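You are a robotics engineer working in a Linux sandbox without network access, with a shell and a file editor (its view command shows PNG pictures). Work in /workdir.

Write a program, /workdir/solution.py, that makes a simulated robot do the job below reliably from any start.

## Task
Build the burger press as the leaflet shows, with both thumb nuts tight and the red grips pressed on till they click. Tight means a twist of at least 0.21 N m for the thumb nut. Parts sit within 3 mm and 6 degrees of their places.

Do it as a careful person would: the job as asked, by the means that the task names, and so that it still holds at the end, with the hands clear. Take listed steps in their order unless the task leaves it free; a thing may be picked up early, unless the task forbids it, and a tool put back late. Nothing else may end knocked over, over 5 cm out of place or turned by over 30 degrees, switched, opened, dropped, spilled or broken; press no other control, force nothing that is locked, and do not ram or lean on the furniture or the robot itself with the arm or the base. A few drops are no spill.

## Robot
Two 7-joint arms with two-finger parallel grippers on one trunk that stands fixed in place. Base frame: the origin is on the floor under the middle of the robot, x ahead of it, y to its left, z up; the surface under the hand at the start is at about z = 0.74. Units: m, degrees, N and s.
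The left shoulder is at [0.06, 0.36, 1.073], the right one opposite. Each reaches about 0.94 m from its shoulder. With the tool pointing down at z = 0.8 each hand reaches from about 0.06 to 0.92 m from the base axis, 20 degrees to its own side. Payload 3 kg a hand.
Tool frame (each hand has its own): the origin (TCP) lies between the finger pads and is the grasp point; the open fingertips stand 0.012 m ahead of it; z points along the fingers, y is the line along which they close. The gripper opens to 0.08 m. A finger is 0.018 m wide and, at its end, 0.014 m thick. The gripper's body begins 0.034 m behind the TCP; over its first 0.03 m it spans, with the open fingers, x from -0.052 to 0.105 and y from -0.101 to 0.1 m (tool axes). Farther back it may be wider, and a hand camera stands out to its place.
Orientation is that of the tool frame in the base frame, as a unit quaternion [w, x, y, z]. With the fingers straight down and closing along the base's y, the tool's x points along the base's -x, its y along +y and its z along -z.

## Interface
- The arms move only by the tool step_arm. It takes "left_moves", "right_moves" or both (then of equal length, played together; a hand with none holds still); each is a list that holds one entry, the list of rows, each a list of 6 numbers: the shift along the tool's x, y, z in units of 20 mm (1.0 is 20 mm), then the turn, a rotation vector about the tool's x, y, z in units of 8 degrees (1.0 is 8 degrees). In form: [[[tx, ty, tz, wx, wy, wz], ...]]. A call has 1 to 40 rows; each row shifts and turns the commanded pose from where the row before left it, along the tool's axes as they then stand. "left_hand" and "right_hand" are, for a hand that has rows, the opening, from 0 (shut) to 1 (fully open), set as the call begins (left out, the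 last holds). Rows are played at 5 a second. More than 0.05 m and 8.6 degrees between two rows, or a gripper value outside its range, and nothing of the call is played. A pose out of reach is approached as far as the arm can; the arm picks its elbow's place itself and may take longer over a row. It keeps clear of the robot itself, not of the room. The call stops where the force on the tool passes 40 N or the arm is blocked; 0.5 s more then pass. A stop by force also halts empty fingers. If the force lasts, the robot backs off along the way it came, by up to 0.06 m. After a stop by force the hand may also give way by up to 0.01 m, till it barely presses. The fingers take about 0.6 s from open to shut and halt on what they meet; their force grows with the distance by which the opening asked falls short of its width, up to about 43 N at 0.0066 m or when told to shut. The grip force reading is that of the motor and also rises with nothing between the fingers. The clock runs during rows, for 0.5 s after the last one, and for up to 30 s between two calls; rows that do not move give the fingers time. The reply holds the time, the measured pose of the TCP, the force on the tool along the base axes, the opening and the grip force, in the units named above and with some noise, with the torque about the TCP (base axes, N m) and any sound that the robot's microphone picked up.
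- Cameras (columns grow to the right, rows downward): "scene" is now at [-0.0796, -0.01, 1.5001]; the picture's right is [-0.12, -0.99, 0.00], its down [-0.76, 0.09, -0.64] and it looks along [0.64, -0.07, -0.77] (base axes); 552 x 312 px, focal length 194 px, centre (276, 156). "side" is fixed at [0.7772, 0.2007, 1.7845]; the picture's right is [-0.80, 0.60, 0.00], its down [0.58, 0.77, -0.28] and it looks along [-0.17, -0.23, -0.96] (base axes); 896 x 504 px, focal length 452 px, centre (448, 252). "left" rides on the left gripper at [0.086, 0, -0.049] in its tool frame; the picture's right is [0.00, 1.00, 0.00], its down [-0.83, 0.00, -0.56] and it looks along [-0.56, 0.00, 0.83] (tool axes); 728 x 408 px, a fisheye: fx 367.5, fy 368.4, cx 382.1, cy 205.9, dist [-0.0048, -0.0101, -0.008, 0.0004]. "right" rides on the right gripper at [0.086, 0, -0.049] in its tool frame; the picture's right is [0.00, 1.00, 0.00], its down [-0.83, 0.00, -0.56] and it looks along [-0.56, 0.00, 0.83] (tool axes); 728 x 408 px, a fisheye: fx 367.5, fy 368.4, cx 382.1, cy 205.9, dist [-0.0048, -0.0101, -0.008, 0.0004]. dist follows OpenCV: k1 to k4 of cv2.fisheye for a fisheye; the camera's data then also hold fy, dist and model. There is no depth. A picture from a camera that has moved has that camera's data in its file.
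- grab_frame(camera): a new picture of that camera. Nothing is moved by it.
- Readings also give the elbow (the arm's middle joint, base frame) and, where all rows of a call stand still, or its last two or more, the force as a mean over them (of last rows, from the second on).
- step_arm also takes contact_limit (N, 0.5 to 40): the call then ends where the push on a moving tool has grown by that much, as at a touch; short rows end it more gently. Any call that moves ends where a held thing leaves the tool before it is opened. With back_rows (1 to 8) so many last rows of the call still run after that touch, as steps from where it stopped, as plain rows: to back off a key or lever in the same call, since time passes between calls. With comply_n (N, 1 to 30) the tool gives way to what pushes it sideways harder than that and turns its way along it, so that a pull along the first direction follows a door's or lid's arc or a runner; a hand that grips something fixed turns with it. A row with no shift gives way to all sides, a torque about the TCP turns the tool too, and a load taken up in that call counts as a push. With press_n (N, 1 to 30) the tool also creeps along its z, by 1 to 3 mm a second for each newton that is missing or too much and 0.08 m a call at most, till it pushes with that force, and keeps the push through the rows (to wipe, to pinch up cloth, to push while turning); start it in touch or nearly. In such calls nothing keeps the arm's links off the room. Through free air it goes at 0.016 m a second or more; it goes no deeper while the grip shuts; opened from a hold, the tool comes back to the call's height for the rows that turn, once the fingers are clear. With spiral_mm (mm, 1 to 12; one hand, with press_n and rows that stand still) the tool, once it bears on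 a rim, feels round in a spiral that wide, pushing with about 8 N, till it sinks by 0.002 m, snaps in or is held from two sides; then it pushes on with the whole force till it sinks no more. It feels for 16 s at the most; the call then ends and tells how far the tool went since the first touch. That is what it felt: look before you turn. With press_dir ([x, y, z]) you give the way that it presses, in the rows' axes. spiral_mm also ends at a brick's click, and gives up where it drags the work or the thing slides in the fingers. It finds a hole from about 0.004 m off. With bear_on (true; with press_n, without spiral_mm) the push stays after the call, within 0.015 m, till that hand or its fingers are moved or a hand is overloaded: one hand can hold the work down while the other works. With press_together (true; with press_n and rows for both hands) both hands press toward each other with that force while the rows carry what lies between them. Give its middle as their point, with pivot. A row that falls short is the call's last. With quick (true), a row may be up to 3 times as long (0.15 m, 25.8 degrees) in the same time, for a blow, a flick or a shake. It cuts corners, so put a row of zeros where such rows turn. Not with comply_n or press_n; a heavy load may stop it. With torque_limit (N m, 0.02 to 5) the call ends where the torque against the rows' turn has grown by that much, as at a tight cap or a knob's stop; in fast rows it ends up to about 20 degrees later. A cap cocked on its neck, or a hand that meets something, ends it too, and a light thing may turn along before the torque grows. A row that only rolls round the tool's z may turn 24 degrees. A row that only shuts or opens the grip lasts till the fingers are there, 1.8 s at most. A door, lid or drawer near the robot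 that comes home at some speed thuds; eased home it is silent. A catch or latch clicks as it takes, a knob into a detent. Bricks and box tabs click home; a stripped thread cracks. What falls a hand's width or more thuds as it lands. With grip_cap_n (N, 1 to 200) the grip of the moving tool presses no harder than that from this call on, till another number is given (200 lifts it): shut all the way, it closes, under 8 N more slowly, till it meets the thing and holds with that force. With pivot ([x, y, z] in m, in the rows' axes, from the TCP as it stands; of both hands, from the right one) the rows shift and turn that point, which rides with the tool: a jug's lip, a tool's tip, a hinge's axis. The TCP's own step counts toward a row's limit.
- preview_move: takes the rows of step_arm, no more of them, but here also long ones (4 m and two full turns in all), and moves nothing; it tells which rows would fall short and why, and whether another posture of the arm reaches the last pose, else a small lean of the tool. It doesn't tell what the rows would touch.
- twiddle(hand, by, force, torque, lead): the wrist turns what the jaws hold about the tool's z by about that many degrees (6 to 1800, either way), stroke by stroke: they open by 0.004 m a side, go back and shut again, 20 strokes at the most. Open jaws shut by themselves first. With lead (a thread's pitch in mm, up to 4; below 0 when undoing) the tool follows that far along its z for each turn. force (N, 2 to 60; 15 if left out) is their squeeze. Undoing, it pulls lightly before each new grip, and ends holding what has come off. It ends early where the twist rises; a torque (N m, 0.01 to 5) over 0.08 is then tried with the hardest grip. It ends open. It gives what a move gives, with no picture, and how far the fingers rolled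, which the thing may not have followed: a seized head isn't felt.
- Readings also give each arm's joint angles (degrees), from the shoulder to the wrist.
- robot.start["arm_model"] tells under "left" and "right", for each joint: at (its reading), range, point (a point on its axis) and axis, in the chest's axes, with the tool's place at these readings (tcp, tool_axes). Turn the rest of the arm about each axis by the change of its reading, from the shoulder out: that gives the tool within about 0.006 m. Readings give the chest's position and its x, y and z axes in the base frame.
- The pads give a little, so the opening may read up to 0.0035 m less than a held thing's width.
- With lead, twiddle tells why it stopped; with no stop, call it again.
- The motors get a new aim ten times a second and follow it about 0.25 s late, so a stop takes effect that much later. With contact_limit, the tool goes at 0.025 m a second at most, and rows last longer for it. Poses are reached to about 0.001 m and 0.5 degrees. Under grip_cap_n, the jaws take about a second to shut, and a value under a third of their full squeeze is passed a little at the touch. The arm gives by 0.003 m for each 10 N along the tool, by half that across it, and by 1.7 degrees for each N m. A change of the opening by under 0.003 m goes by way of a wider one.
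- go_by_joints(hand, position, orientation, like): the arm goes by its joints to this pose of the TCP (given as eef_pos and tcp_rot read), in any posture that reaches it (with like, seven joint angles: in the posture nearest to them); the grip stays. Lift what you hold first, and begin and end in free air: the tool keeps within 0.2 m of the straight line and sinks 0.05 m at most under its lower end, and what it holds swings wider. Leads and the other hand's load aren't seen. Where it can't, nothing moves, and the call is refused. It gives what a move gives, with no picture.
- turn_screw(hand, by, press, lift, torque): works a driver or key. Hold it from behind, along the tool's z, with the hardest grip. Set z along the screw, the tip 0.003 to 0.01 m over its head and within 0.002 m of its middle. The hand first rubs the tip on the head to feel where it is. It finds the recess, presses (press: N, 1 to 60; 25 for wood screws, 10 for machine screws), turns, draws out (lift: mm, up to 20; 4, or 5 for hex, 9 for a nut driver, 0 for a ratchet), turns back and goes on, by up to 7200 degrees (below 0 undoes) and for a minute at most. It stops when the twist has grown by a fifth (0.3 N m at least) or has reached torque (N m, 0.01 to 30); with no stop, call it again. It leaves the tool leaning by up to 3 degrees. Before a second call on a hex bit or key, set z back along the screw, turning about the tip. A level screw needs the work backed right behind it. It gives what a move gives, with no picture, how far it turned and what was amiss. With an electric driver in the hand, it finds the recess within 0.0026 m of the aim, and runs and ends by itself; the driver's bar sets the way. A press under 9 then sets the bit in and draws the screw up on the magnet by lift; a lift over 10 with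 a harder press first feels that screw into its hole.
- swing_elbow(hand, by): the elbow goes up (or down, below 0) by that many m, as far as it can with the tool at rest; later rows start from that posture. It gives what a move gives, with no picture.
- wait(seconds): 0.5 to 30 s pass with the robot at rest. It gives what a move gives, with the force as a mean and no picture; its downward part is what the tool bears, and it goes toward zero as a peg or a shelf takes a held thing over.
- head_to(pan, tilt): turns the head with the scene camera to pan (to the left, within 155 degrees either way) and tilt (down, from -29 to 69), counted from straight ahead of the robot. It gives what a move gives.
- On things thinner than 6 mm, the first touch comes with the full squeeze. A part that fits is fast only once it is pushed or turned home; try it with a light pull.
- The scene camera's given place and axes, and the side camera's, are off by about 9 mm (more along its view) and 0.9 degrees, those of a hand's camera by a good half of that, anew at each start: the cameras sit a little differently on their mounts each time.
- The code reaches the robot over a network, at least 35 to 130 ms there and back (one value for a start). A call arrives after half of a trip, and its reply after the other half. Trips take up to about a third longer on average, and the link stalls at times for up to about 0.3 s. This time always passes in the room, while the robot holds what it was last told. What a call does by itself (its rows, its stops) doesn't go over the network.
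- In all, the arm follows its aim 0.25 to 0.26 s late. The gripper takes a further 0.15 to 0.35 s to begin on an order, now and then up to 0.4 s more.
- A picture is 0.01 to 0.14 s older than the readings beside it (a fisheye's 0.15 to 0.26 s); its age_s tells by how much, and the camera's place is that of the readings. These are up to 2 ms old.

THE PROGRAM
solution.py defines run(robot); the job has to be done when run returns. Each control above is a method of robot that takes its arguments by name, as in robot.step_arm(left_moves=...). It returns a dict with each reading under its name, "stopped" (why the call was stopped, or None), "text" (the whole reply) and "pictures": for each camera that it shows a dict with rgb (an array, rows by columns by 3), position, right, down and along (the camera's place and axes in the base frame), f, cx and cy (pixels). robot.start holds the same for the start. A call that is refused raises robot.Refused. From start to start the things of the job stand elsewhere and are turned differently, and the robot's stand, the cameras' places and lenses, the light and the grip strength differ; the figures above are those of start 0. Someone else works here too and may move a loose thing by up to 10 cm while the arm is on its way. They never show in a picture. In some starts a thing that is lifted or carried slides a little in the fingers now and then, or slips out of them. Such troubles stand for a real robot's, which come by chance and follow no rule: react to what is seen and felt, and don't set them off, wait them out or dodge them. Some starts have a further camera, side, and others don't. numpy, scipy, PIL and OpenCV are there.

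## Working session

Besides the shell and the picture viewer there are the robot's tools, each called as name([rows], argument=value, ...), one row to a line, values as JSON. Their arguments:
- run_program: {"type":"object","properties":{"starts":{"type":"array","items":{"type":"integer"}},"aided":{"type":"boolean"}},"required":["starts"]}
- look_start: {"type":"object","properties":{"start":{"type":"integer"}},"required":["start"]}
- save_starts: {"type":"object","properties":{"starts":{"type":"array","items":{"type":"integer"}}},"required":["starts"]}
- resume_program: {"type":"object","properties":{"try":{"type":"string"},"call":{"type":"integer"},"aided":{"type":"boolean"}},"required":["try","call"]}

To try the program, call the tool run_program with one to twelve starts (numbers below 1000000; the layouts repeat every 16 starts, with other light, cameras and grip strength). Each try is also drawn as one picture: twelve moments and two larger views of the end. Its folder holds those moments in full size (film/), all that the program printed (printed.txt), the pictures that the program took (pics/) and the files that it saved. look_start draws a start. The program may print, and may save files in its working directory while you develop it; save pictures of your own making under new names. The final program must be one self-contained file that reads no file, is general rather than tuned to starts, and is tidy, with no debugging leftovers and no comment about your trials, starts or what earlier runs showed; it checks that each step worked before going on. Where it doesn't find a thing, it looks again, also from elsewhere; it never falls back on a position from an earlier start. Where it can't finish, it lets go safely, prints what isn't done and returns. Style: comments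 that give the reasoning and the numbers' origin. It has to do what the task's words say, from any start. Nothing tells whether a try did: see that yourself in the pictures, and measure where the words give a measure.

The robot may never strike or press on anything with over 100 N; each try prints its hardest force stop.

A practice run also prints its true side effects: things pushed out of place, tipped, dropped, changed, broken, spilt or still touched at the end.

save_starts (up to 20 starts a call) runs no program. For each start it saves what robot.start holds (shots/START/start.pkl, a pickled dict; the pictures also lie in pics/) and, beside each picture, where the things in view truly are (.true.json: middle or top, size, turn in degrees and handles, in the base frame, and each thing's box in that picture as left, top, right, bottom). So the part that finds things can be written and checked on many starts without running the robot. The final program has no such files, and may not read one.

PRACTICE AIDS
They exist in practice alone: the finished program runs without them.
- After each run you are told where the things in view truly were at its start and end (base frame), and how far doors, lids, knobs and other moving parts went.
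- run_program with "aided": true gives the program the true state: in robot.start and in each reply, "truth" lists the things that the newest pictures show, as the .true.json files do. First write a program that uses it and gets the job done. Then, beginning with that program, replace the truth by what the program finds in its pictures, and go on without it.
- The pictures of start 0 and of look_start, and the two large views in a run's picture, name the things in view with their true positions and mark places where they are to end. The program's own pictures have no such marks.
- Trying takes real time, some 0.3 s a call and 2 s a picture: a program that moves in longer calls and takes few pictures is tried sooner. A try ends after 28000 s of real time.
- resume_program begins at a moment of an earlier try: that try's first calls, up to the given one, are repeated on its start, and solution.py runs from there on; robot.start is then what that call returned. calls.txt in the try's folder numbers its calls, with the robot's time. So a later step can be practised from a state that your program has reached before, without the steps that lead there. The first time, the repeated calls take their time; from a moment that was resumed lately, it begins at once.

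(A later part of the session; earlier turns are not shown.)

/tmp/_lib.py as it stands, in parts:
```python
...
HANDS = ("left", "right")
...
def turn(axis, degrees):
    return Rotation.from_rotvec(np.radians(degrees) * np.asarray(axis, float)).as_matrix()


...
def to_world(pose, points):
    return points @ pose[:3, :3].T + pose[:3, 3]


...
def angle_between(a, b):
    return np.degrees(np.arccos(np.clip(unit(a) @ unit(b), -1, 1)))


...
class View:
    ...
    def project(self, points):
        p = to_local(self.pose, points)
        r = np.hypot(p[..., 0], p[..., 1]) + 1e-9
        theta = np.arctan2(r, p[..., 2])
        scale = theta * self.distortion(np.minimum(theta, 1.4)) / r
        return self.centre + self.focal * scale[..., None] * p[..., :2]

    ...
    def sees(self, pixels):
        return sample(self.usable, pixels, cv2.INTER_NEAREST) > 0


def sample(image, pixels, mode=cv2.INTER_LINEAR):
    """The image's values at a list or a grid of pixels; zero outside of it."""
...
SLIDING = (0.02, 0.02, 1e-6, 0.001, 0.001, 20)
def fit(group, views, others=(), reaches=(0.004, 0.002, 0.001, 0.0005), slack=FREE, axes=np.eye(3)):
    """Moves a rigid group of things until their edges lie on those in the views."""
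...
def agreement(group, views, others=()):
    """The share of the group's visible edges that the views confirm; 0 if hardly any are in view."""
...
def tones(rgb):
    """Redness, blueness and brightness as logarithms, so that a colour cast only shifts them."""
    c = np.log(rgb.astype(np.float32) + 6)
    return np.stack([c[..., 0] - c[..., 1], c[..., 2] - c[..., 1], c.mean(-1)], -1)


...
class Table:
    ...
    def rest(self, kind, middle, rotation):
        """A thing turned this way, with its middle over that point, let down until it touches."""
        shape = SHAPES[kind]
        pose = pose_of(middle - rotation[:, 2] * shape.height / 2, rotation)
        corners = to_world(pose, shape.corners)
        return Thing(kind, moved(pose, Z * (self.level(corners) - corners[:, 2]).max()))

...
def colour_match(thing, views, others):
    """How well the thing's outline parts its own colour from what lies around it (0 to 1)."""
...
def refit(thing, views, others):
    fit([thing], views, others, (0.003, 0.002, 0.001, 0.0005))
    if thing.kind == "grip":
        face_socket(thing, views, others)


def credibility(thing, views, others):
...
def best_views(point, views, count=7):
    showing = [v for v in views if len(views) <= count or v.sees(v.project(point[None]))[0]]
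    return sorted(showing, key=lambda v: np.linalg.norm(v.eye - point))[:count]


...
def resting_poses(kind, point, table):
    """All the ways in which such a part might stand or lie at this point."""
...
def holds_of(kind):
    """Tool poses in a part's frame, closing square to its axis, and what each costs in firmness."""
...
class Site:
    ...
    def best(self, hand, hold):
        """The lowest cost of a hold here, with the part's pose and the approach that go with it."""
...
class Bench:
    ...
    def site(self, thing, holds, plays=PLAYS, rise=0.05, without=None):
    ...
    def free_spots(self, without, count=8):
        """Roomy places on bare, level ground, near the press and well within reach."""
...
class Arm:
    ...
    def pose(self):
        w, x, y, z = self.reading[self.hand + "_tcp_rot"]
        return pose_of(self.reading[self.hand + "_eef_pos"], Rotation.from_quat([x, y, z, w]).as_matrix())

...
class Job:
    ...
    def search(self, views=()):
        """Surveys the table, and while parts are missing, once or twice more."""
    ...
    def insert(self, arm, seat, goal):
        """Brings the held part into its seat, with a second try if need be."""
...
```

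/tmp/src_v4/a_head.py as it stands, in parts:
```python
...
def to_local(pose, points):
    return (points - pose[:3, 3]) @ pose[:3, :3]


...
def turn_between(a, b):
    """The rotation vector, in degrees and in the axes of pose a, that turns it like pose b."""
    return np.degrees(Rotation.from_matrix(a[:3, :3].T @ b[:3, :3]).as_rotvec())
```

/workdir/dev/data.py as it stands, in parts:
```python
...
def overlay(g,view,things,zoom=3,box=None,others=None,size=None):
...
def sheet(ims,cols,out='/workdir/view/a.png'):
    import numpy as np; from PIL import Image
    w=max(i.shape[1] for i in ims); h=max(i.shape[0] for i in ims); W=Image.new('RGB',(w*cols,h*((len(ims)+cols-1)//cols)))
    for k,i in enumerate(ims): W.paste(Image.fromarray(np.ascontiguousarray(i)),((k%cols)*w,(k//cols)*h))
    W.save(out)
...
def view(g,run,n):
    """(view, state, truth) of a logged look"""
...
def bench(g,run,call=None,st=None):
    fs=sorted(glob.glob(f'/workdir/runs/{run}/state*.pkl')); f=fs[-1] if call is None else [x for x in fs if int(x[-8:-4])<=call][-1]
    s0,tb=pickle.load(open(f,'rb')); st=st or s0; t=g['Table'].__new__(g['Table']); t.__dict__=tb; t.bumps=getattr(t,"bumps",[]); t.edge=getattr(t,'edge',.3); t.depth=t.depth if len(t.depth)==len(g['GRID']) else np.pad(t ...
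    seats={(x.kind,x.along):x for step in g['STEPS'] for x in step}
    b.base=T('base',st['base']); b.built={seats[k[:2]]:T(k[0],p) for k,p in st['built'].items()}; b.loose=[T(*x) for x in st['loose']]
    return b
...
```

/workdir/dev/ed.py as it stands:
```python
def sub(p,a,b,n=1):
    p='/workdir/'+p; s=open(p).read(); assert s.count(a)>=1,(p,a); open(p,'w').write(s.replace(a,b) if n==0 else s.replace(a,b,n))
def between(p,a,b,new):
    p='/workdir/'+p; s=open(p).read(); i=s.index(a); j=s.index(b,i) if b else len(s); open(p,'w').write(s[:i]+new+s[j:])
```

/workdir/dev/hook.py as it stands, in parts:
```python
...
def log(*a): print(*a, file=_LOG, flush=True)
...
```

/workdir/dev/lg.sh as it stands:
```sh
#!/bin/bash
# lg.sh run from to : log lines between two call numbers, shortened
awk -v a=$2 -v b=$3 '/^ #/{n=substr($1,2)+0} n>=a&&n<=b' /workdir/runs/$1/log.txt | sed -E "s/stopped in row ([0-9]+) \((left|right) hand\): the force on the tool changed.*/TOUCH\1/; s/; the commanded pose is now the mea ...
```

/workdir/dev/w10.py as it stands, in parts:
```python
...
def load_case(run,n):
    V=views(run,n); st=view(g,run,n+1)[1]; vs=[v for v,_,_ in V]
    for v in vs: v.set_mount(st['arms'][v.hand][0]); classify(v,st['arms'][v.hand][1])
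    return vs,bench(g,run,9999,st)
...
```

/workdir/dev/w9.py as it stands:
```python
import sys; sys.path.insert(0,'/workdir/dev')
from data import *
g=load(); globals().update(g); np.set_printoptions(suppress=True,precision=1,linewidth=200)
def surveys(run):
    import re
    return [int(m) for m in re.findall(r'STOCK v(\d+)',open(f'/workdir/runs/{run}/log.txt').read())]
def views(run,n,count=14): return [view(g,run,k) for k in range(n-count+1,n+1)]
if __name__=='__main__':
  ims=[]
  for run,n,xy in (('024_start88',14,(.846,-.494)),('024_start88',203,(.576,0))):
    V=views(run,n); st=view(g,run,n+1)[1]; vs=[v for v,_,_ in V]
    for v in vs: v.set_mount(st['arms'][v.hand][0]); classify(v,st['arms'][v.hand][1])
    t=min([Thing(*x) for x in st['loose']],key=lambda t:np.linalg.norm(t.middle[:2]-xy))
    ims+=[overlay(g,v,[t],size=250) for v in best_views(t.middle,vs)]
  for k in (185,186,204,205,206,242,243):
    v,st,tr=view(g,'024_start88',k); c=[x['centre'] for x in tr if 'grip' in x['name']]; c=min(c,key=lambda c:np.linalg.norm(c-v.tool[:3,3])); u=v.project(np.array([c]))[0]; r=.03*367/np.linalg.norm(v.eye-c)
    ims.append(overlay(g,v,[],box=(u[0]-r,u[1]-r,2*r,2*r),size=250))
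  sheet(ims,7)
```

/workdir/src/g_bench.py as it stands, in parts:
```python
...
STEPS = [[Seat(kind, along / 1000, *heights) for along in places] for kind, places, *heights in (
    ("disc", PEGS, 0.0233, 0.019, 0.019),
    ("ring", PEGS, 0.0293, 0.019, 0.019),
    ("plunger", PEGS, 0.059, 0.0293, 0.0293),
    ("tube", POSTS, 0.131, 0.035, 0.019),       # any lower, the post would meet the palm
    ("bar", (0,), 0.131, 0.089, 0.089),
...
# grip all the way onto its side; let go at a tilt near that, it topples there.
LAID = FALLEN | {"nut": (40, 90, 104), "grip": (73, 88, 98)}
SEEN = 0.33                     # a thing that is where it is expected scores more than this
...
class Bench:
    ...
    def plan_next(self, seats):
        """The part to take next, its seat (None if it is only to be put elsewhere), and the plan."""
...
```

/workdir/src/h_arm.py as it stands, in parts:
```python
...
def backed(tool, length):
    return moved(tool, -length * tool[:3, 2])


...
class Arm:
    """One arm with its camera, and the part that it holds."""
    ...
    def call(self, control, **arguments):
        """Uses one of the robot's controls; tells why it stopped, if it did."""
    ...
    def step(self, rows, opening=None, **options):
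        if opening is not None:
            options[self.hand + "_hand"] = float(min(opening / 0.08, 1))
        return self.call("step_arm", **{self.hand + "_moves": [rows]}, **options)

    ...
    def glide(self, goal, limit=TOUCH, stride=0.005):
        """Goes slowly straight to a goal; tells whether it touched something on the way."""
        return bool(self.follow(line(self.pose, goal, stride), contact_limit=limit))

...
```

View /workdir/view/a.png

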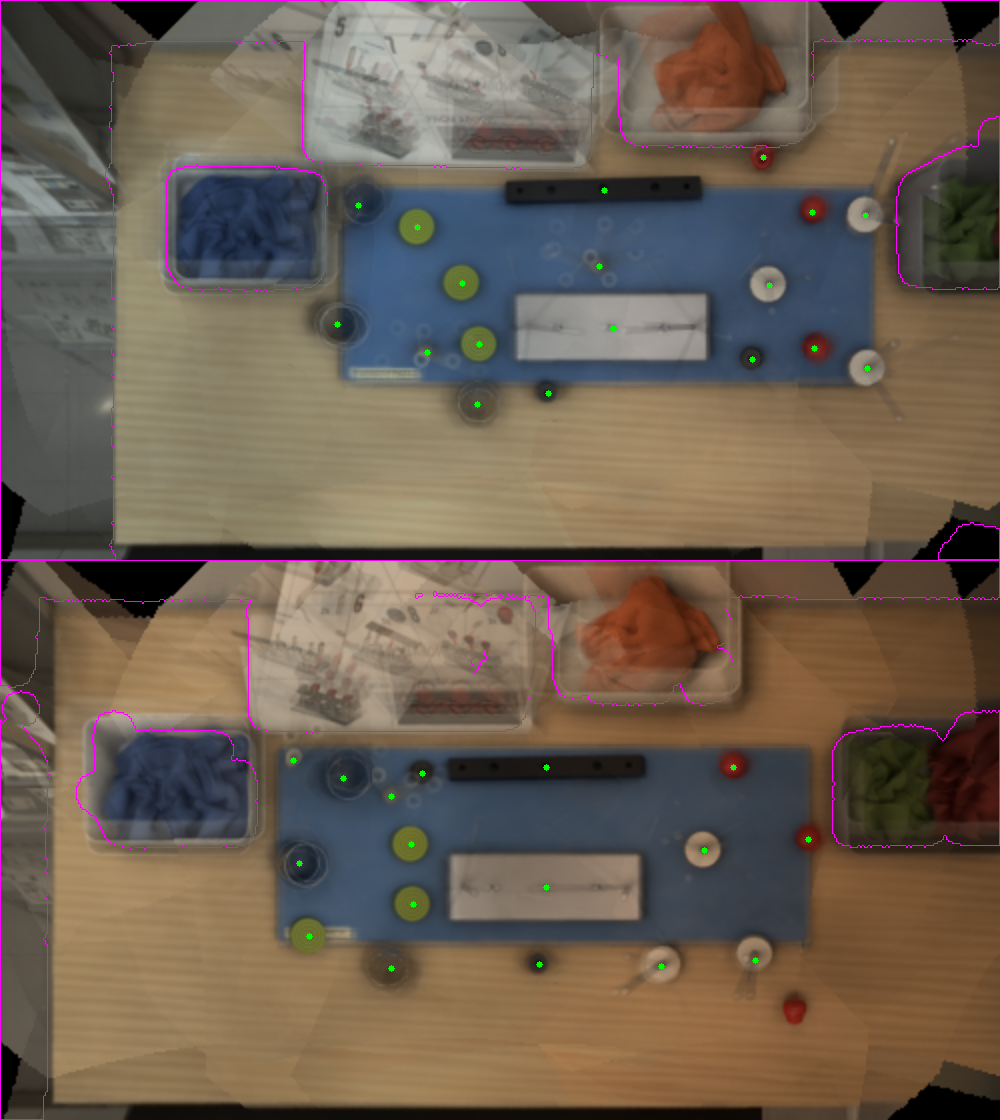

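```bash
cd /workdir; export OMP_NUM_THREADS=1 OPENBLAS_NUM_THREADS=1; sed -n 1,60p src/d_table.py
cat > dev/w16.py <<'E'
import sys; sys.path.insert(0,'/workdir/dev')
from w10 import *
vs,b=load_case('025_start113',14); c=np.array([.402,-.543,.757]); close=best_views(c,vs)
R=[]
for t in resting_poses('grip',c*[1,1,0],b.table):
    fit([t],close[:4],(),(.005,.003),SLIDING); c0=credibility(t,close[:4],()); refit(t,close,()); R.append((credibility(t,close,()),agreement([t],close),colour_match(t,close,()),c0,angle_between(t.axis,Z),*(1000*(t.middle-c)),t))
R.sort(key=lambda r:-r[0])
for r in R[:4]: print(np.round(r[:-1],2).tolist())
t=R[0][-1]; pal=np.array([[200,170,120],[40,90,200],[0,200,0],[255,0,0],[0,0,0],[110,110,110],[240,240,240],[255,200,0],[255,0,255]],np.uint8)
import copy
ims=[overlay(g,v,[t],size=200) for v in close]
for v in close:
    w=copy.copy(v); w.rgb=pal[v.classes]; ims.append(overlay(g,w,[t],size=200))
sheet(ims,len(close))
E
python3 dev/w16.py
```

```text
# ---------------------------------------------------------------- colours, mat and clutter

TABLE_Z, MAT_Z = 0.74, 0.75     # the table as the task gives it; the mat on it is 10 mm thick
OTHER, WOOD, MAT, GREEN, RED, PALE, DIM, DARK, BRASS = range(9)
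CELL = 0.003                    # of the maps, which cover all that the arms can reach
GRID = np.stack(np.meshgrid(np.arange(0.24, 1.08, CELL), np.arange(-0.85, 0.65, CELL), indexing="ij"), -1)


def tones(rgb):
    """Redness, blueness and brightness as logarithms, so that a colour cast only shifts them."""
    c = np.log(rgb.astype(np.float32) + 6)
    return np.stack([c[..., 0] - c[..., 1], c[..., 2] - c[..., 1], c.mean(-1)], -1)


def wood_tone(views):
    """The table's tone in one camera's views: the reference for all other colours."""
    seen = []
    for view in views:
        pixels = view.project(grid_at(TABLE_Z)[30:220:5, 80:420:5])
        seen.append(tones(sample(view.rgb, pixels)[view.sees(pixels)]))
    seen = np.vstack(seen)
    return np.median(seen[(seen[:, 0] > 0.03) & (seen[:, 0] < 0.35) & (seen[:, 1] < -0.15)], axis=0)


def classify(view, wood):
    """Gives each pixel a colour class; the bounds lie midway between the materials' tones."""
    red, blue, light = np.moveaxis(tones(view.rgb) - wood, -1, 0)
    grey = (abs(red + 0.55 * blue) < 0.1) & (blue > 0.09) & (blue < 0.39)
    tests = {WOOD: (abs(red - 0.015) < 0.065) & (abs(blue + 0.04) < 0.07) & (light > -1.05),
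             MAT: (abs(red + 0.4) < 0.11) & (abs(blue - 0.52) < 0.11),
             GREEN: (red < -0.14) & (blue < -0.1),
             RED: (red > 0.22) & (blue > -0.02),
             PALE: grey & (light > -0.3),
             DIM: grey & (light > -0.75),
             BRASS: (red > 0) & (blue < -0.11),
             DARK: grey | (light < -1.05)}
    view.classes = np.select(list(tests.values()), list(tests), OTHER).astype(np.uint8)


def grid_at(z):
    return np.dstack([GRID, np.full(GRID.shape[:2], z)])


def overlay_views(views, points, measure):
    """The mean of measure(view, pixels) over the views that show each point; near views count most."""
    total, weights = 0, 1e-3
    for view in views:
        pixels = view.project(points)
        weight = (view.sees(pixels) * (0.3 / np.linalg.norm(points - view.eye, axis=-1)) ** 3)[..., None]
        total, weights = total + weight * measure(view, pixels), weights + weight
    return (total / (weights + 0.02)).astype(np.float32)


def class_shares(views, points):
    """For each point and colour class, the share of the views in which it has that colour."""
    return overlay_views(views, points, lambda view, pixels:
                         sample(view.classes, pixels, cv2.INTER_NEAREST)[..., None] == np.arange(9))


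def footprints(things):
[0.46, 0.64, 0.34, 0.43, 72.66, 0.2, -0.76, -0.54]
[0.46, 0.64, 0.32, 0.33, 72.88, 0.23, -0.74, -0.5]
[0.45, 0.65, 0.32, 0.4, 72.97, 0.22, -0.75, -0.58]
[0.39, 0.42, 0.35, 0.37, 70.56, 0.33, -0.59, -0.12]
```

View /workdir/view/a.png

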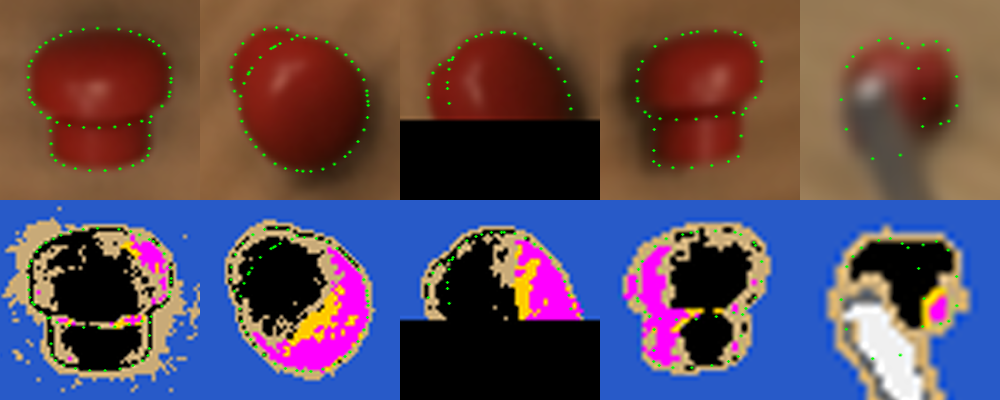

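```bash
cd /workdir; export OMP_NUM_THREADS=1 OPENBLAS_NUM_THREADS=1
python3 - <<'E'
import sys; sys.path.insert(0,'dev')
from ed import *
sub('src/g_bench.py','"nut": (40, 90, 104), "grip": (73, 88, 98)','"nut": (40, 90, 104, 180), "grip": (73, 88, 98, 180)')
E
cat > dev/w17.py <<'E'
import sys; sys.path.insert(0,'/workdir/dev')
from w10 import *
def show(part,seat,p):
    print('PLAN',part.kind,part.middle*100,'tilt %.0f'%angle_between(part.axis,Z),seat.along if seat else 'RELAY',p.hand,'cost %.1f'%p.cost,'' if p.hand is None else 'tooltilt %.0f/%.0f goal %s tilt %.0f'%(angle_between(-(p.start@p.hold)[:3,2],Z),angle_between(-(p.goal@p.hold)[:3,2],Z),p.goal[:3,3]*100,angle_between(p.goal[:3,2],Z)),flush=True)
if __name__=='__main__':
  b=bench(g,sys.argv[1],int(sys.argv[2])); kind=sys.argv[3]; step=[s for st in STEPS for s in st if s.kind==kind and s not in b.built]
  for k in range(4):
    part,seat,p=b.plan_next(step); show(part,seat,p)
    if seat or p.hand is None: break
    part.pose=p.goal
E
python3 dev/w17.py 025_start104 554 grip &
cat > dev/w18.py <<'E'
import sys; sys.path.insert(0,'/workdir/dev')
from w10 import *
np.set_printoptions(precision=2)
for s in range(104,116):
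    run=f'025_start{s}'; vs,b=load_case(run,14); st=view(g,run,15)[1]; P=[]
    for t in b.loose+([b.table.rest('grip',np.array([.402,-.543,0]),np.eye(3))] if s==113 else []):
        if t.kind=='grip':
            for v in best_views(t.middle,vs):
                px=v.project(t.pose[:3,3]+t.axis*.02+np.random.randn(60,3).clip(-1.5,1.5)*.006); px=px[v.sees(px)]
                if len(px): P.append(tones(sample(v.rgb,px))-st['arms'][v.hand][1])
    P=np.vstack(P); P=P[P[:,0]>.15]; q=P[:,1]+.5*P[:,0]
    print(s,'wood',st['arms']['right'][1],'red',np.percentile(P[:,0],[5,50,95]),'blue',np.percentile(P[:,1],[2,10,50]),'b+.5r',np.percentile(q,[2,10]))
E
python3 dev/w18.py; wait; bash dev/sum.sh runs/025_start107 runs/025_start111 | cut -c1-900
```

```text
104 wood [ 0.18 -0.29  4.85] red [0.4  0.88 1.05] blue [0.   0.07 0.16] b+.5r [0.37 0.44]
105 wood [ 0.21 -0.33  4.71] red [0.35 0.84 1.03] blue [0.07 0.1  0.17] b+.5r [0.38 0.43]
106 wood [ 0.15 -0.32  4.7 ] red [0.41 0.9  1.04] blue [0.06 0.09 0.16] b+.5r [0.4  0.46]
107 wood [ 0.16 -0.27  4.75] red [0.38 0.86 1.03] blue [0.06 0.09 0.17] b+.5r [0.39 0.44]
108 wood [ 0.18 -0.32  4.71] red [0.33 0.86 1.04] blue [0.04 0.09 0.17] b+.5r [0.37 0.43]
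109 wood [ 0.21 -0.32  4.75] red [0.41 0.85 1.04] blue [0.05 0.08 0.17] b+.5r [0.41 0.45]
110 wood [ 0.19 -0.3   4.77] red [0.4  0.87 1.02] blue [0.06 0.09 0.15] b+.5r [0.4  0.45]
111 wood [ 0.21 -0.32  4.89] red [0.38 0.86 1.01] blue [0.07 0.1  0.16] b+.5r [0.39 0.44]
112 wood [ 0.2  -0.32  4.75] red [0.38 0.88 1.04] blue [0.06 0.09 0.16] b+.5r [0.39 0.44]
113 wood [ 0.3  -0.41  4.62] red [0.44 0.95 1.08] blue [-0.05  0.    0.1 ] b+.5r [0.36 0.44]
114 wood [ 0.21 -0.32  4.99] red [0.38 0.84 1.04] blue [0.05 0.08 0.16] b+.5r [0.39 0.43]
115 wood [ 0.22 -0.34  4.98] red [0.38 0.86 1.03] blue [-0.05  0.03  0.13] b+.5r [0.34 0.41]
PLAN grip [ 84.4 -49.5  75.9] tilt 140 RELAY right cost 186.8 tooltilt 21/20 goal [42.  -8.8 77.2] tilt 180
PLAN grip [42.  -8.8 75.6] tilt 180 RELAY right cost 181.6 tooltilt 4/4 goal [42.  -8.8 77.2] tilt 180
PLAN grip [42.  -8.8 75.6] tilt 180 RELAY right cost 181.6 tooltilt 4/4 goal [42.  -8.8 77.2] tilt 180
PLAN grip [42.  -8.8 75.6] tilt 180 RELAY right cost 181.6 tooltilt 4/4 goal [42.  -8.8 77.2] tilt 180
025_start107  di5 di dis ri ri ri pl pl pl tu <#293 the tube slipped> tu tu ba13F <#410 the bar slipped> <#413 the left arm was stopped on its way> ba <#442 the left hand didn't get all the way down> ba <#487 the bar hasn't stayed in its place> ba <#520 the right hand didn't get all the way down> ba <#565 the bar hasn't stayed in its place> ba <#613 the bar hasn't stayed in its place> ba <#661 the bar hasn't stayed in its place> ba <#709 the bar hasn't stayed in its place> ba <#757 the bar hasn't stayed in its place> ba <#803 the bar hasn't stayed in its place> ba <#850 the bar hasn't stayed in its place> ba <#898 the bar hasn't stayed in its place>
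025_start111  di di di ris ri ri pl pl pl tu tu ba13F <#360 the bar jams> ba12F <#405 the bar jams> ba12F <#450 the bar jams> ba12F <#496 the bar jams> ba8 <#543 the bar hasn't stayed in its place> ba <#575 the left hand didn't get all the way down> ba <#621 the bar hasn't stayed in its place> ba <#667 the bar hasn't stayed in its place> ba <#715 the bar hasn't stayed in its place> ba <#761 the bar hasn't stayed in its place> ba <#809 the bar hasn't stayed in its place> ba <#856 the bar hasn't stayed in its place>
```

```bash
cd /workdir; export OMP_NUM_THREADS=1 OPENBLAS_NUM_THREADS=1
cat > dev/w19.py <<'E'
import sys; sys.path.insert(0,'/workdir/dev')
from w17 import *
b=bench(g,'025_start104',554); part=b.loose[0]; holds,costs=holds_of('grip')
spots=list(b.free_spots(part)); print(np.array(spots)[:,:2].round(2).tolist())
pitch=np.degrees(np.arctan2(-holds[:,0,2],-holds[:,2,2]))
def ok(site): 
    return sorted({int(round(pitch[h])) for h in range(len(holds)) for hand in HANDS if np.isfinite(site.best(hand,h)[0])})
print('source',ok(b.site(part,holds)))
for sp in spots[:4]:
    print(sp.round(2),'180:',ok(b.site(b.table.rest('grip',sp,turn(Y,180)),holds,without=part)))
    for tilt in (98,):
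        print('   ',tilt,sorted({p for a in range(0,360,45) for p in ok(b.site(b.table.rest('grip',sp,turn(Z,a)@turn(Y,tilt)),holds,without=part))}))
E
python3 dev/w19.py &
bash dev/lg.sh 025_start111 316 362 175 | head -70; wait
```

```text
 #316 r 2 cl 6 [.5893 -.0953 .9553] F [.0 .7 -.8] w .0189  M [1.4 -.1 -.3] [.5 -.0 -.0]
 #317 r 1 cl 6 [.5874 -.095 .951] F [-.7 -.6 -.1] w .0189  M [-.5 .2 -.6] [-.2 .1 -.0]
 #318 r 33 cl 6 [.5873 -.0948 .8528] F [3.1 -.2 .3] w .0189  M [-.1 .2 .2] [.0 -.1 -.0]
 LOWER tube True calls 4 off [-.7 .6 .2]
 #319 r 2 right_hand .35 [.5864 -.0948 .8514] F [.4 .0 .3] w .0282 
 #320 r 5 [.5866 -.0949 .8974] F [.9 -.2 .0] w .0282 
 #323 r 1 [.5867 -.095 .9092] F [-.2 .3 .3] w .0282 
 #324 r 2 [.5431 -.0417 .9095] F [.5 -.1 -.4] w .0282 
 #327 r 4 [.6295 -.1483 .9088] F [-.1 .4 1.6] w .0282 
 BASE v80 True moved [-.2 .4 -.0] [-.0 .0 .1] agr .54 
 SEATED v80 tube -.125 True [.4 .4 -.5] agr .59 
PLAN call 329 bar [76.8 3.0 75.6] .0 left cost 6.2 .9s tilt 0 pitch -0 at [.0 .0 15.0] open .080 drag .021 goal [58.8 3.0 83.9]
 #330 r 11 [.4204 -.5178 1.0812] F [-.7 .5 .1] w .0282 
 #331 l 14 left_hand 1.0 [.7474 .0299 .9081] F [.1 -.6 1.1] w .0802 
 #332 l 19 cl 6 [.7498 .0304 .8151] F [-.6 .3 -.3] w .0802  M [2.7 .7 .1] [.0 -.0 -.1]
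 LOOSE v81 bar moved [.2 -.2 -.0] cred .87 
 #335 l 11 cl 6 [.7466 .0292 .7658] F [-.9 -.8 -.4] w .0802  M [-.7 -.3 .8] [.0 -.0 -.1]
 LOOSE v82 bar moved [.1 .0 -.0] cred .80 
 #338 l 1 cl 6 [.7472 .0292 .7646] F [.8 .0 -.4] w .0802  M [-.2 -.4 -.4] [.0 -.0 -.1]
 #339 l 2 left_hand .0 [.7476 .0293 .7646] F [1.5 .1 -.2] w .03 
 #340 l 10 [.7468 .0296 .9135] F [.1 .1 -2.2] w .03 
 #341 l 2 [.6586 .0305 .9153] F [.0 .8 -2.9] w .03 
 HOLD v83 bar foot by [.2 .3 .0] [-.0 -.0 -.2] agr .76 
 PRESS v83 True moved [.7 -.8 .0] [.0 -.0 -.2] agr .42 
 #344 l 2 [.5888 .0302 .9167] F [.0 .9 -2.6] w .03 
 AIM off seat [.0 .0 .0]
 #345 l 2 cl 6 [.588 .0275 .9071] F [.7 -.2 -1.9] w .03  M [-.5 -1.5 -.5] [.0 -.0 -.1]
 #346 l 1 cl 6 [.588 .0297 .9027] F [.2 -1.4 -2.6] w .03  M [-.5 .7 .1] [.0 -.0 -.1]
 #347 l 1 cl 6 [.589 .029 .8989] F [.1 .7 -2.8] w .03  M [.5 .0 .3] [.0 -.0 .5]
 #348 l 17 cl 6 [.589 .0285 .8809] F [.7 -.4 -1.1] w .03 stopped in row 9 (left hand) TOUCHh M [.0 -.5 30.3] [.0 .3 -.0]
 #349 l 11 cl 6 [.5891 .0286 .881] F [.4 -.7 -1.5] w .03 stopped in row 3 (left hand) TOUCHh M [.1 .1 30.4] [-.0 -.2 -.2]
 #350 l 2 press_n 10 spiral_mm 4 [.5884 .0282 .8794] F [-.6 -.3 -2.4] w .03 the left tool went since the first touch [-.0008 -.0001 -.0016] | stopped in row 2 (left hand) it s
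 #351 l 10 cl 6 [.5884 .0282 .8794] F [.5 .0 -3.7] w .03 stopped in row 2 (left hand) TOUCHh M [.0 .0 28.8] [-.1 -.1 .0]
 #352 l 2 press_n 10 spiral_mm 4 [.5874 .0281 .879] F [-.4 -1.6 -2.6] w .03 the left tool went since the first touch [-.001 .0 -.0001] | stopped in row 2 (left hand) it sank a
 #353 l 10 cl 6 [.5874 .0281 .879] F [-.3 -.3 -2.3] w .03 stopped in row 2 (left hand) TOUCHh M [.0 .0 28.4] [-.0 .0 -.1]
 #354 l 2 press_n 10 spiral_mm 4 [.5877 .0281 .8776] F [4.0 .7 2.4] w .0299 the left tool went since the first touch [.0003 -.0001 -.0015]
 #355 l 10 cl 6 [.5879 .0282 .8776] F [1.4 .8 -2.6] w .0296 stopped in row 3 (left hand) TOUCHh M [.2 .1 27.0] [-.1 .1 -.2]
 #356 l 2 press_n 10 spiral_mm 4 [.586 .0293 .8766] F [4.2 -9.5 5.0] w .0296 the left tool went since the first touch [-.0022 .0011 -.001]
 #357 l 9 cl 6 [.5858 .0293 .8767] F [-.9 .2 -1.6] w .0296 stopped in row 3 (left hand) TOUCHh M [-.2 .0 26.1] [-.1 .1 -.2]
 LOWER bar False calls 13 off [-2.2 .3 23.1]
 #358 l 8 cl 9 [.5856 .0294 .8769] F [1.3 -3.0 -6.4] w .0295 stopped in row 3 (left hand) TOUCHh M [-.2 .1 -38.7] [.2 -.0 .0]
 #359 l 2 left_hand .48 [.5862 .0304 .8782] F [.1 .2 -.4] w .039 
 #360 l 5 [.5835 .0301 .923] F [.3 .9 .6] w .039 
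TROUBLE the bar jams
 #361 l 12 [.4216 .5006 1.077] F [.8 -.2 -.6] w .039 
 #362 r 1 [.4201 -.5202 1.0803] F [-.2 .9 -.5] w .0282 
[[0.57, 0.01], [0.47, -0.02], [0.65, 0.01], [0.42, -0.09], [0.42, -0.17], [0.71, -0.05], [0.54, 0.08], [0.42, -0.25]]
source [-160]
[0.6 0.  0. ] 180: [-176, -168, -160, -152, -144, -136, -128, 152, 160, 168, 176]
    98 [-128, -120, -112, -104, -96, -88, -80, -72, -64, -56, -48, -40, 72, 80, 88, 96, 104, 112, 120, 128, 136, 144, 152]
[ 0.5 -0.   0. ] 180: [-176, -168, -160, -152, -144, -136, 160, 168, 176]
    98 [-120, -112, -104, -96, -88, -80, -72, -64, -56, -48, 72, 80, 88, 96, 104, 112, 120, 128, 136, 144, 152]
[0.7 0.  0. ] 180: [-176, -168, -160, -152, -144, -136, 160, 168, 176]
    98 [-120, -112, -104, -96, -88, -80, -72, -64, -56, -48, 72, 80, 88, 96, 104, 112, 120, 128, 136, 144, 152]
[ 0.4 -0.1  0. ] 180: [-176, -168, -160, -152, -144, -136, 160, 168, 176]
    98 [-120, -112, -104, -96, -88, -80, -72, -64, -56, -48, 72, 80, 88, 96, 104, 112, 120, 128, 136, 144, 152]
```

```bash
cd /workdir; export OMP_NUM_THREADS=1 OPENBLAS_NUM_THREADS=1
grep "SEATED\|^PLAN\|HOLD.*SLID" runs/025_start111/log.txt | head -26 | cut -c1-120 | grep -v "^PLAN"
cat > dev/w20.py <<'E'
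import sys; sys.path.insert(0,'/workdir/dev')
from w10 import *
run=sys.argv[1]; n=int(sys.argv[2]); vs,b=load_case(run,n)
ims=[]
for v in best_views(b.base.middle,vs,6):
    u=v.project(to_world(b.base.pose,b.base.shape.corners)); c=(u.min(0)+u.max(0))/2; r=(u.max(0)-u.min(0)).max()/2*1.05
    ims.append(overlay(g,v,[],box=(c[0]-r,c[1]-r*.75,2*r,1.5*r),size=520))
sheet(ims,3)
E
python3 dev/w20.py 025_start111 97
```

```text
  SEATED v20 disc 0.0 True [-0.2, 0.4, -1.0] agr 0.64 
  SEATED v26 disc 0.078 True [0.1, 0.4, -0.9] agr 0.61 
  SEATED v32 disc -0.078 True [0.5, 0.1, -1.0] agr 0.63 
  HOLD v35 ring SLID foot by [-0.4, 0.4, -0.8] [-0.0, -1.7, -0.0] agr 0.60 
  SEATED v38 ring 0.0 True [-0.3, 0.8, -1.4] agr 0.60 
  SEATED v44 ring 0.078 True [-0.3, -0.4, -0.7] agr 0.59 
  SEATED v50 ring -0.078 True [-0.0, -1.4, -0.0] agr 0.73 
  SEATED v56 plunger 0.0 True [-0.4, 0.5, 0.1] agr 0.59 
  SEATED v62 plunger -0.078 True [-0.4, -0.2, 0.5] agr 0.60 
  SEATED v68 plunger 0.078 True [0.4, -0.9, 0.8] agr 0.44 
  SEATED v74 tube 0.125 True [0.5, 0.3, -1.2] agr 0.70 
  SEATED v80 tube -0.125 True [0.4, 0.4, -0.5] agr 0.59 
```

View /workdir/view/a.png

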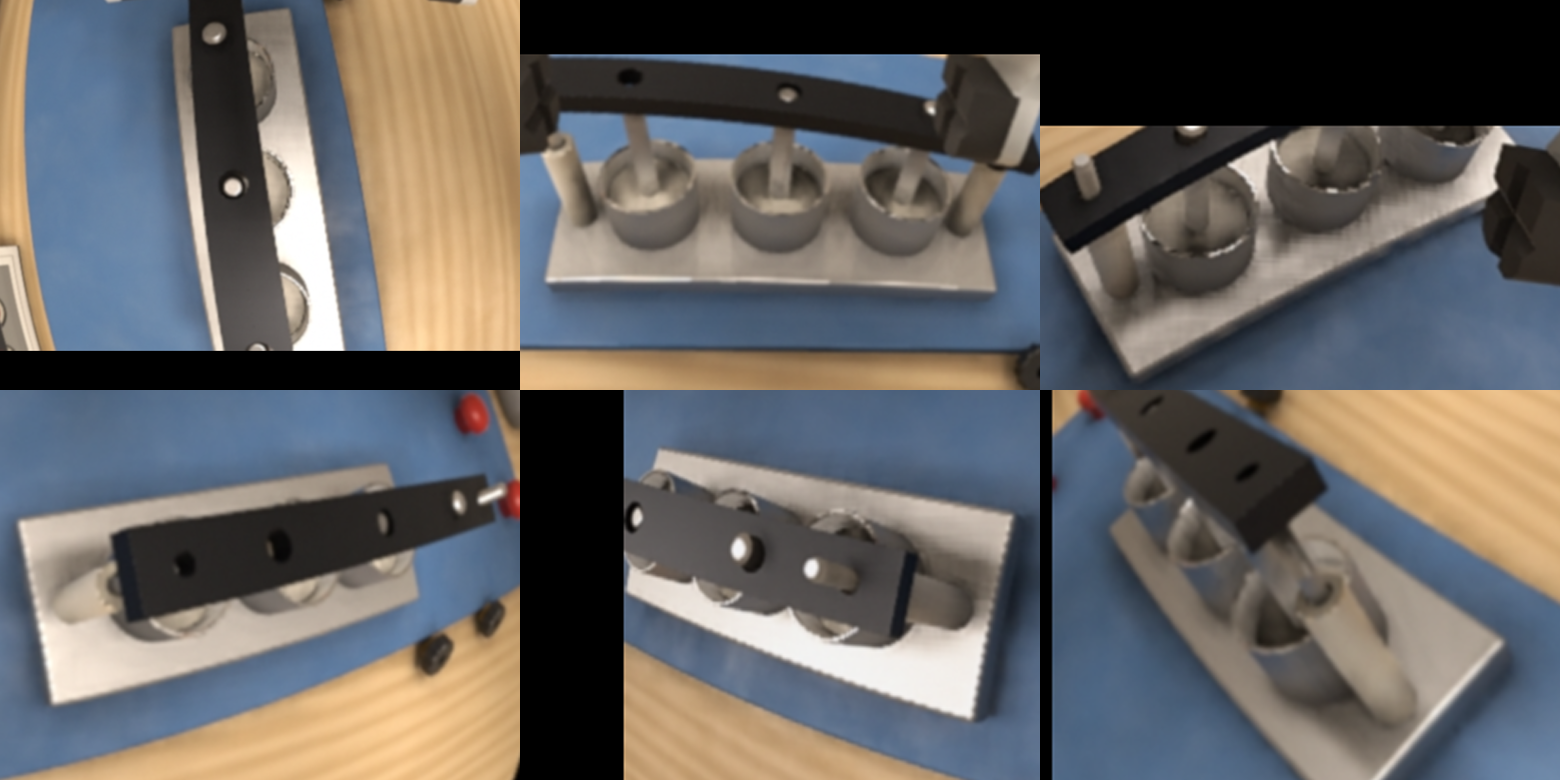

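```bash
cd /workdir; python3 - <<'E'
import re,glob
for f in sorted(glob.glob('runs/02[1345]_*/log.txt')):
    L=open(f).read().split('\n'); 
    for i,l in enumerate(L):
        if l.startswith('  LOWER bar'):
            j=max(k for k in range(i) if 'AIM' in L[k]); seg=L[j+1:i]
            p=[x for x in L[j-4:j] if 'PRESS' in x]; 
            ms=[re.findall(r'-?[\d.]+',x) for x in seg if 'miss' in x]
            sp=sum('spiral' in x for x in seg)
            print(f.split('/')[1][9:],re.search(r'moved (.*) agr (\S+)',p[-1]).group(1,2) if p else '',' m3',ms[2][:2],ms[2][5],'| h',' '.join(m[2] for m in ms[3:]),'| sp',sp,l.split()[2])
            break
E
bash dev/lg.sh 025_start107 372 414 150 | grep -v "^ #.* l [0-9]* \[" | head -42
```

```text
64 ('[-0.5, 0.8, -0.3] [-0.0, 0.0, -0.1]', '0.38')  m3 ['-0.1', '-0.8'] -0.1 | h 14.5 14.6 2.9 | sp 1 True
65 ('[0.1, -0.2, 0.0] [0.0, -0.0, 0.1]', '0.53')  m3 ['0.4', '0.5'] 0.1 | h 3.7 | sp 0 True
66 ('[0.3, -0.5, 0.0] [-0.0, -0.0, 0.4]', '0.46')  m3 ['0.4', '-0.2'] 0.0 | h 15.5 15.5 3.4 | sp 1 True
67 ('[-0.2, -1.1, 0.4] [0.0, 0.0, -0.3]', '0.60')  m3 ['0.2', '0.3'] 0.2 | h 45.5 45.2 15.6 3.6 | sp 2 True
68 ('[-0.3, -0.1, 0.0] [0.0, 0.0, -0.1]', '0.60')  m3 ['0.6', '0.2'] -0.0 | h 3.7 | sp 0 True
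69 ('[0.5, -0.5, 0.0] [0.0, -0.0, 0.3]', '0.36')  m3 ['0.7', '0.2'] 0.0 | h 44.8 44.6 14.6 2.7 | sp 2 True
70 ('[-0.1, -0.4, 0.0] [0.0, -0.0, 0.0]', '0.47')  m3 ['-0.3', '-0.2'] -0.1 | h 44.6 44.5 2.3 | sp 1 True
75 ('[-0.4, 0.2, 0.2] [-0.0, 0.0, -0.5]', '0.46')  m3 ['-1.1', '0.3'] 0.1 | h 45.2 39.8 15.0 15.1 9.3 2.9 | sp 2 True
79 ('[0.1, -0.7, 0.0] [0.0, -0.0, -0.3]', '0.38')  m3 ['0.1', '-0.9'] -0.1 | h 15.8 15.8 3.6 | sp 1 True
83 ('[0.1, -1.3, 0.4] [-0.0, -0.0, 0.1]', '0.54')  m3 ['-0.2', '-0.5'] -0.1 | h 40.6 25.3 19.5 17.6 14.6 14.6 2.3 | sp 1 True
89 ('[0.7, -0.9, 0.0] [0.0, -0.0, -0.5]', '0.48')  m3 ['0.2', '-0.9'] -0.2 | h 20.8 18.4 18.5 6.5 6.5 4.9 | sp 2 True
90 ('[-0.1, 0.1, -0.0] [-0.0, 0.0, -0.1]', '0.53')  m3 ['0.8', '0.7'] -0.1 | h 3.4 | sp 0 True
91 ('[0.3, 1.1, -0.4] [-0.0, 0.0, -0.3]', '0.54')  m3 ['0.4', '-0.6'] 0.1 | h 10.6 10.7 4.0 | sp 1 True
92 ('[-0.6, -0.8, -0.0] [-0.0, 0.0, -0.4]', '0.52')  m3 ['-0.7', '0.1'] 0.1 | h 9.2 9.3 3.1 | sp 1 True
94 ('[0.4, -0.5, 0.0] [0.0, -0.0, 0.5]', '0.52')  m3 ['0.7', '-0.4'] 0.0 | h 45.6 45.3 4.2 | sp 1 True
95 ('[0.4, 0.8, 0.0] [-0.0, 0.0, -0.3]', '0.50')  m3 ['0.1', '-0.4'] -0.4 | h 3.4 | sp 0 True
96 ('[-0.8, 0.4, 0.0] [-0.0, -0.0, -0.3]', '0.43')  m3 ['0.3', '-0.6'] -0.4 | h 27.3 17.9 15.5 15.4 3.6 | sp 1 True
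98 ('[0.2, -0.2, -0.0] [0.0, -0.0, -0.2]', '0.43')  m3 ['-0.0', '0.6'] -0.3 | h 44.4 21.2 17.4 16.9 5.0 | sp 1 True
104 ('[-0.2, -1.0, 0.0] [-0.0, -0.0, 0.3]', '0.53')  m3 ['0.1', '-0.9'] -0.2 | h 22.8 15.0 2.9 | sp 0 True
105 ('[0.5, -0.2, 0.0] [-0.0, 0.0, 0.0]', '0.40')  m3 ['-0.3', '0.7'] 0.1 | h 3.0 | sp 0 True
106 ('[-0.2, -0.1, 0.0] [0.0, -0.0, -0.2]', '0.45')  m3 ['0.1', '0.1'] 0.2 | h 44.8 44.9 2.7 | sp 1 True
107 ('[-0.2, 0.7, 0.2] [-0.0, 0.0, -0.8]', '0.43')  m3 ['0.0', '0.0'] 0.0 | h 33.5 33.5 29.8 29.6 28.6 28.1 | sp 4 False
108 ('[-2.0, -0.3, 0.0] [-0.0, 0.0, -1.3]', '0.48')  m3 ['-0.1', '-0.1'] 0.0 | h 3.7 | sp 0 True
109 ('[-0.7, -0.8, -0.0] [0.0, -0.0, 0.0]', '0.38')  m3 ['0.8', '0.1'] -0.1 | h 44.7 44.8 2.8 | sp 1 True
110 ('[-0.3, -0.9, -0.0] [0.0, 0.0, -0.2]', '0.58')  m3 ['-0.4', '0.1'] 0.2 | h 10.7 10.6 4.4 | sp 1 True
111 ('[0.7, -0.8, 0.0] [0.0, -0.0, -0.2]', '0.42')  m3 ['0.5', '0.0'] 0.5 | h 30.3 30.4 28.8 28.4 27.0 26.1 | sp 4 False
112 ('[0.1, -0.0, -0.4] [-0.0, -0.0, -0.3]', '0.40')  m3 ['0.6', '0.2'] 0.3 | h 10.4 10.3 3.4 | sp 1 True
113 ('[-0.3, 0.3, -0.0] [0.0, 0.0, -0.2]', '0.52')  m3 ['0.1', '0.4'] -0.1 | h 15.4 3.5 | sp 0 True
114 ('[0.2, -0.3, 0.0] [-0.0, -0.0, 0.5]', '0.53')  m3 ['0.2', '-0.2'] 0.2 | h 45.1 15.3 15.2 3.0 | sp 1 True
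115 ('[-0.2, -0.3, -0.0] [0.0, 0.0, -0.3]', '0.53')  m3 ['1.4', '-0.0'] 0.3 | h 29.4 29.4 3.4 | sp 1 True

 BASE v96 True moved [-.3 .2 .1] [.4 .1 -.0] agr .49 
 SEATED v96 tube .125 True [-.5 .7 -.1] agr .64 
PLAN call 379 bar [81.8 -11.9 75.6] .0 right cost 6.2 .3s tilt 0 pitch -0 at [.0 .0 13.7] open .070 drag .016 goal [51.2 -11.8 83.4]
 #381 r 13 right_hand .88 [.8007 -.1221 .9125] F [.1 -.2 -.5] w .07 
 #382 r 20 cl 6 [.8031 -.1194 .8109] F [-.7 .1 -1.1] w .07  M [1.0 .3 -2.8] [.2 -.3 .1]
 LOOSE v97 bar moved [-.4 .5 -.0] cred .81 
 #385 r 10 cl 6 [.803 -.1176 .7647] F [.4 -.3 -.4] w .07  M [1.3 1.6 1.0] [-.0 .2 .1]
 LOOSE v98 bar moved [.0 .1 -.0] cred .81 
 #388 r 1 cl 6 [.8016 -.1205 .764] F [.1 .4 .8] w .07  M [-.1 -1.4 .3] [-.0 .2 .1]
 #389 r 2 right_hand .0 [.8013 -.1205 .7642] F [-.3 .8 1.5] w .03 
 #390 r 10 [.8011 -.1205 .9128] F [.1 -.2 -3.1] w .03 
 #391 r 8 [.4614 -.0689 .9232] F [.6 .2 -3.3] w .03 
 #392 r swing_elbow by .25 [.4611 -.069 .9236] F [.2 -.3 -2.4] w .03 right hand out of reach approached as far as the arm can row 1
 HOLD v99 bar foot by [.6 .6 .0] [-.0 -.0 -.1] agr .81 
 PRESS v99 True moved [-.2 .7 .2] [-.0 .0 -.8] agr .43 
 #395 r 2 [.5089 -.1186 .9167] F [.1 -.1 -2.5] w .03 
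 AIM off seat [.0 .0 .0]
 #396 r 3 cl 6 [.5099 -.12 .9014] F [-1.3 -1.5 -2.5] w .03  M [.8 -.8 -.7] [.3 .1 -.1]
 #397 r 1 cl 6 [.5091 -.118 .8972] F [.3 .3 -2.8] w .03  M [-.2 1.1 .1] [.3 .0 -.2]
 #398 r 1 cl 6 [.5095 -.119 .8937] F [.7 -.2 -3.2] w .03  M [.0 .0 .6] [-.5 -.0 .0]
 #399 r 17 cl 6 [.5101 -.12 .8787] F [-.2 .2 -2.7] w .03 stopped in row 7 (right hand) TOUCH M [-1.4 -1.6 33.5] [-.1 -.4 -.3]
 #400 r 12 cl 6 [.5105 -.1203 .8786] F [.8 -.1 -2.8] w .03 stopped in row 2 (right hand) TOUCH M [-1.0 -.7 33.5] [.4 .4 .4]
 #401 r 2 press_n 10 spiral_mm 4 [.5094 -.1191 .8749] F [.8 .4 -2.3] w .03 the right tool went since the first touch [-.0012 .0011 -.0032] | stopped i
 #402 r 10 cl 6 [.5095 -.1192 .8749] F [.9 -.3 -2.1] w .03 stopped in row 3 (right hand) TOUCH M [-1.1 -.5 29.8] [-.0 .0 -.0]
 #403 r 2 press_n 10 spiral_mm 4 [.5092 -.1214 .8746] F [-.6 -.8 -1.9] w .03 the right tool went since the first touch [-.0003 -.0021 -.0005] | stoppe
 #404 r 10 cl 6 [.5093 -.1215 .8747] F [-.1 -1.0 -3.1] w .03 stopped in row 2 (right hand) TOUCH M [-1.1 -.5 29.6] [.0 -.0 .1]
 #405 r 2 press_n 10 spiral_mm 4 [.5125 -.1288 .8737] F [-3.0 -3.2 6.9] w .03 the right tool went since the first touch [.0032 -.0077 -.001]
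 #406 r 10 cl 6 [.5125 -.1288 .8737] F [-.2 -2.7 -1.2] w .03 stopped in row 2 (right hand) TOUCH M [-1.2 -.4 28.6] [.0 .0 .0]
 #407 r 2 press_n 10 spiral_mm 4 [.5122 -.1318 .8731] F [1.1 -.2 -2.4] w .03 the right tool went since the first touch [-.0004 -.003 -.0004] | stopped
 #408 r 10 cl 6 [.5122 -.1318 .8732] F [.0 -1.4 -1.6] w .03 stopped in row 2 (right hand) TOUCH M [-1.2 -.4 28.1] [.0 -.0 .1]
 LOWER bar False calls 13 off [.9 -13.4 25.0]
 #409 r 4 [.513 -.1322 .919] F [1.2 .0 -24.4] w .03 
 #410 r 2 [.4617 -.0642 .9205] F [1.5 -7.8 -14.0] w .0307 
TROUBLE the bar slipped
TROUBLE the left arm was stopped on its way
 #414 r 11 [.4178 -.5204 1.08] F [-.2 .0 .5] w .0001 
```

```bash
cd /workdir; python3 - <<'E'
import re,glob,numpy as np,collections
np.set_printoptions(precision=2,suppress=True)
D=collections.defaultdict(list)
for f in sorted(glob.glob('runs/02[1345]_*/log.txt')):
    acc=np.zeros(6); kind=None; single=None
    for l in open(f):
        if l.startswith('PLAN'): kind=l.split()[3]
        if l.startswith(('TROUBLE','TIGHTEN')): kind=None
        m=re.match(r'  (BASE|PRESS) v\d+ True moved (\[.*?\]) (\[.*?\])',l)
        if m:
            d=np.array(eval(m[2])+eval(m[3])); acc=acc+d
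            if m[1]=='PRESS': single=d
            else:
                if kind and single is not None: D[kind].append(np.r_[single[[0,1,5]],d[[0,1,5]],acc[[0,1,5]]])
                acc=np.zeros(6); single=None
for k,v in D.items():
    v=np.array(v); print(k,len(v),'median|.| single-prev',np.median(abs(v),0)[:3],'next-single',np.median(abs(v),0)[3:6],'next-prev',np.median(abs(v),0)[6:],'90%',np.percentile(abs(v),90,0)[[2,5,8]])
print(np.array(D['bar'])[:,[2,5,8]].T)
E
```

```text
disc 115 median|.| single-prev [0.2 0.3 0.1] next-single [0.2 0.1 0.1] next-prev [0.2 0.3 0.1] 90% [0.2 0.2 0.2]
ring 103 median|.| single-prev [0.2 0.2 0.1] next-single [0.2 0.2 0.1] next-prev [0.2 0.3 0.1] 90% [0.2 0.2 0.2]
plunger 93 median|.| single-prev [0.3 0.4 0.1] next-single [0.2 0.3 0.1] next-prev [0.2 0.4 0.1] 90% [0.3 0.3 0.3]
tube 61 median|.| single-prev [0.2 0.4 0.1] next-single [0.2 0.2 0.1] next-prev [0.3 0.3 0.1] 90% [0.5 0.3 0.5]
bar 28 median|.| single-prev [0.3  0.45 0.3 ] next-single [0.2  0.2  0.15] next-prev [0.4  0.3  0.15] 90% [0.5  0.3  0.36]
nut 52 median|.| single-prev [0.3 0.4 0.1] next-single [0.3  0.25 0.1 ] next-prev [0.4 0.5 0.2] 90% [0.3 0.3 0.3]
grip 72 median|.| single-prev [0.2 0.3 0.1] next-single [0.2 0.2 0.1] next-prev [0.2 0.3 0.1] 90% [0.2  0.2  0.29]
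[[-0.1  0.1  0.4 -0.3 -0.1  0.3  0.  -0.5 -0.3  0.1 -0.5 -0.1 -0.3 -0.4
   0.5 -0.3 -0.3 -0.2  0.3  0.  -0.2 -1.3  0.  -0.2 -0.3 -0.2  0.5 -0.3]
 [ 0.1 -0.   0.1  0.1  0.  -0.1  0.   0.3  0.  -0.2  0.3  0.2  0.3  0.2
  -0.2  0.1  0.5  0.2 -0.   0.   0.3  0.2  0.1  0.2  0.2  0.2 -0.   0.1]
 [ 0.   0.1  0.5 -0.2 -0.1  0.2  0.  -0.2 -0.3 -0.1 -0.2  0.1  0.  -0.2
   0.3 -0.2  0.2  0.   0.3  0.   0.1 -1.1  0.1  0.  -0.1  0.   0.5 -0.2]]
```

```bash
cd /workdir; sed -n 345,349p runs/025_start111/calls.txt | cut -c1-150; cat src/a_head.py src/b_view.py src/c_shape.py src/d_table.py src/e_find.py src/e_stray.py src/f_plan.py src/g_bench.py src/h_arm.py > solution.py; cat >> solution.py <<'E'
def run(robot):
    np.set_printoptions(precision=2,suppress=True)
    arm=Arm(robot,'left',dict(robot.start)); p0=arm.pose
    def rep(tag):
        R=arm.pose[:3,:3]; print(tag,np.round(to_local(p0,arm.pose[:3,3])*1000,1),'yaw %.1f'%turn_between(p0,arm.pose)[2],'F',R.T@arm.reading['left_ft_force'],'T',R.T@arm.reading['left_torque'],'S' if arm.reading['stopped'] else '')
    rep('start'); arm.call('wait',seconds=.5); rep('wait')
    arm.glide(backed(arm.pose,-.012),limit=1.2,stride=.002); rep('glide')
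    arm.call('wait',seconds=.5); rep('wait')
    for k in range(3):
        arm.step([[0,0,.05,0,0,0]]); rep('down')
    arm.call('wait',seconds=2); rep('wait2')
    t=(arm.pose[:3,:3].T@arm.reading['left_torque'])[1]; side=np.sign(t)
    for d in (.3,.3,-.9,-.3,-.3,1.2,.3,-.9):
        arm.step([[0,0,0,0,0,d/8]],pivot=[-side*.125,0,.008]); rep('yaw %.1f'%d)
E
```

```text
345 573.7 s step_arm
346 574.5 s step_arm
347 575.3 s step_arm
348 577.6 s step_arm
349 578.7 s step_arm
```

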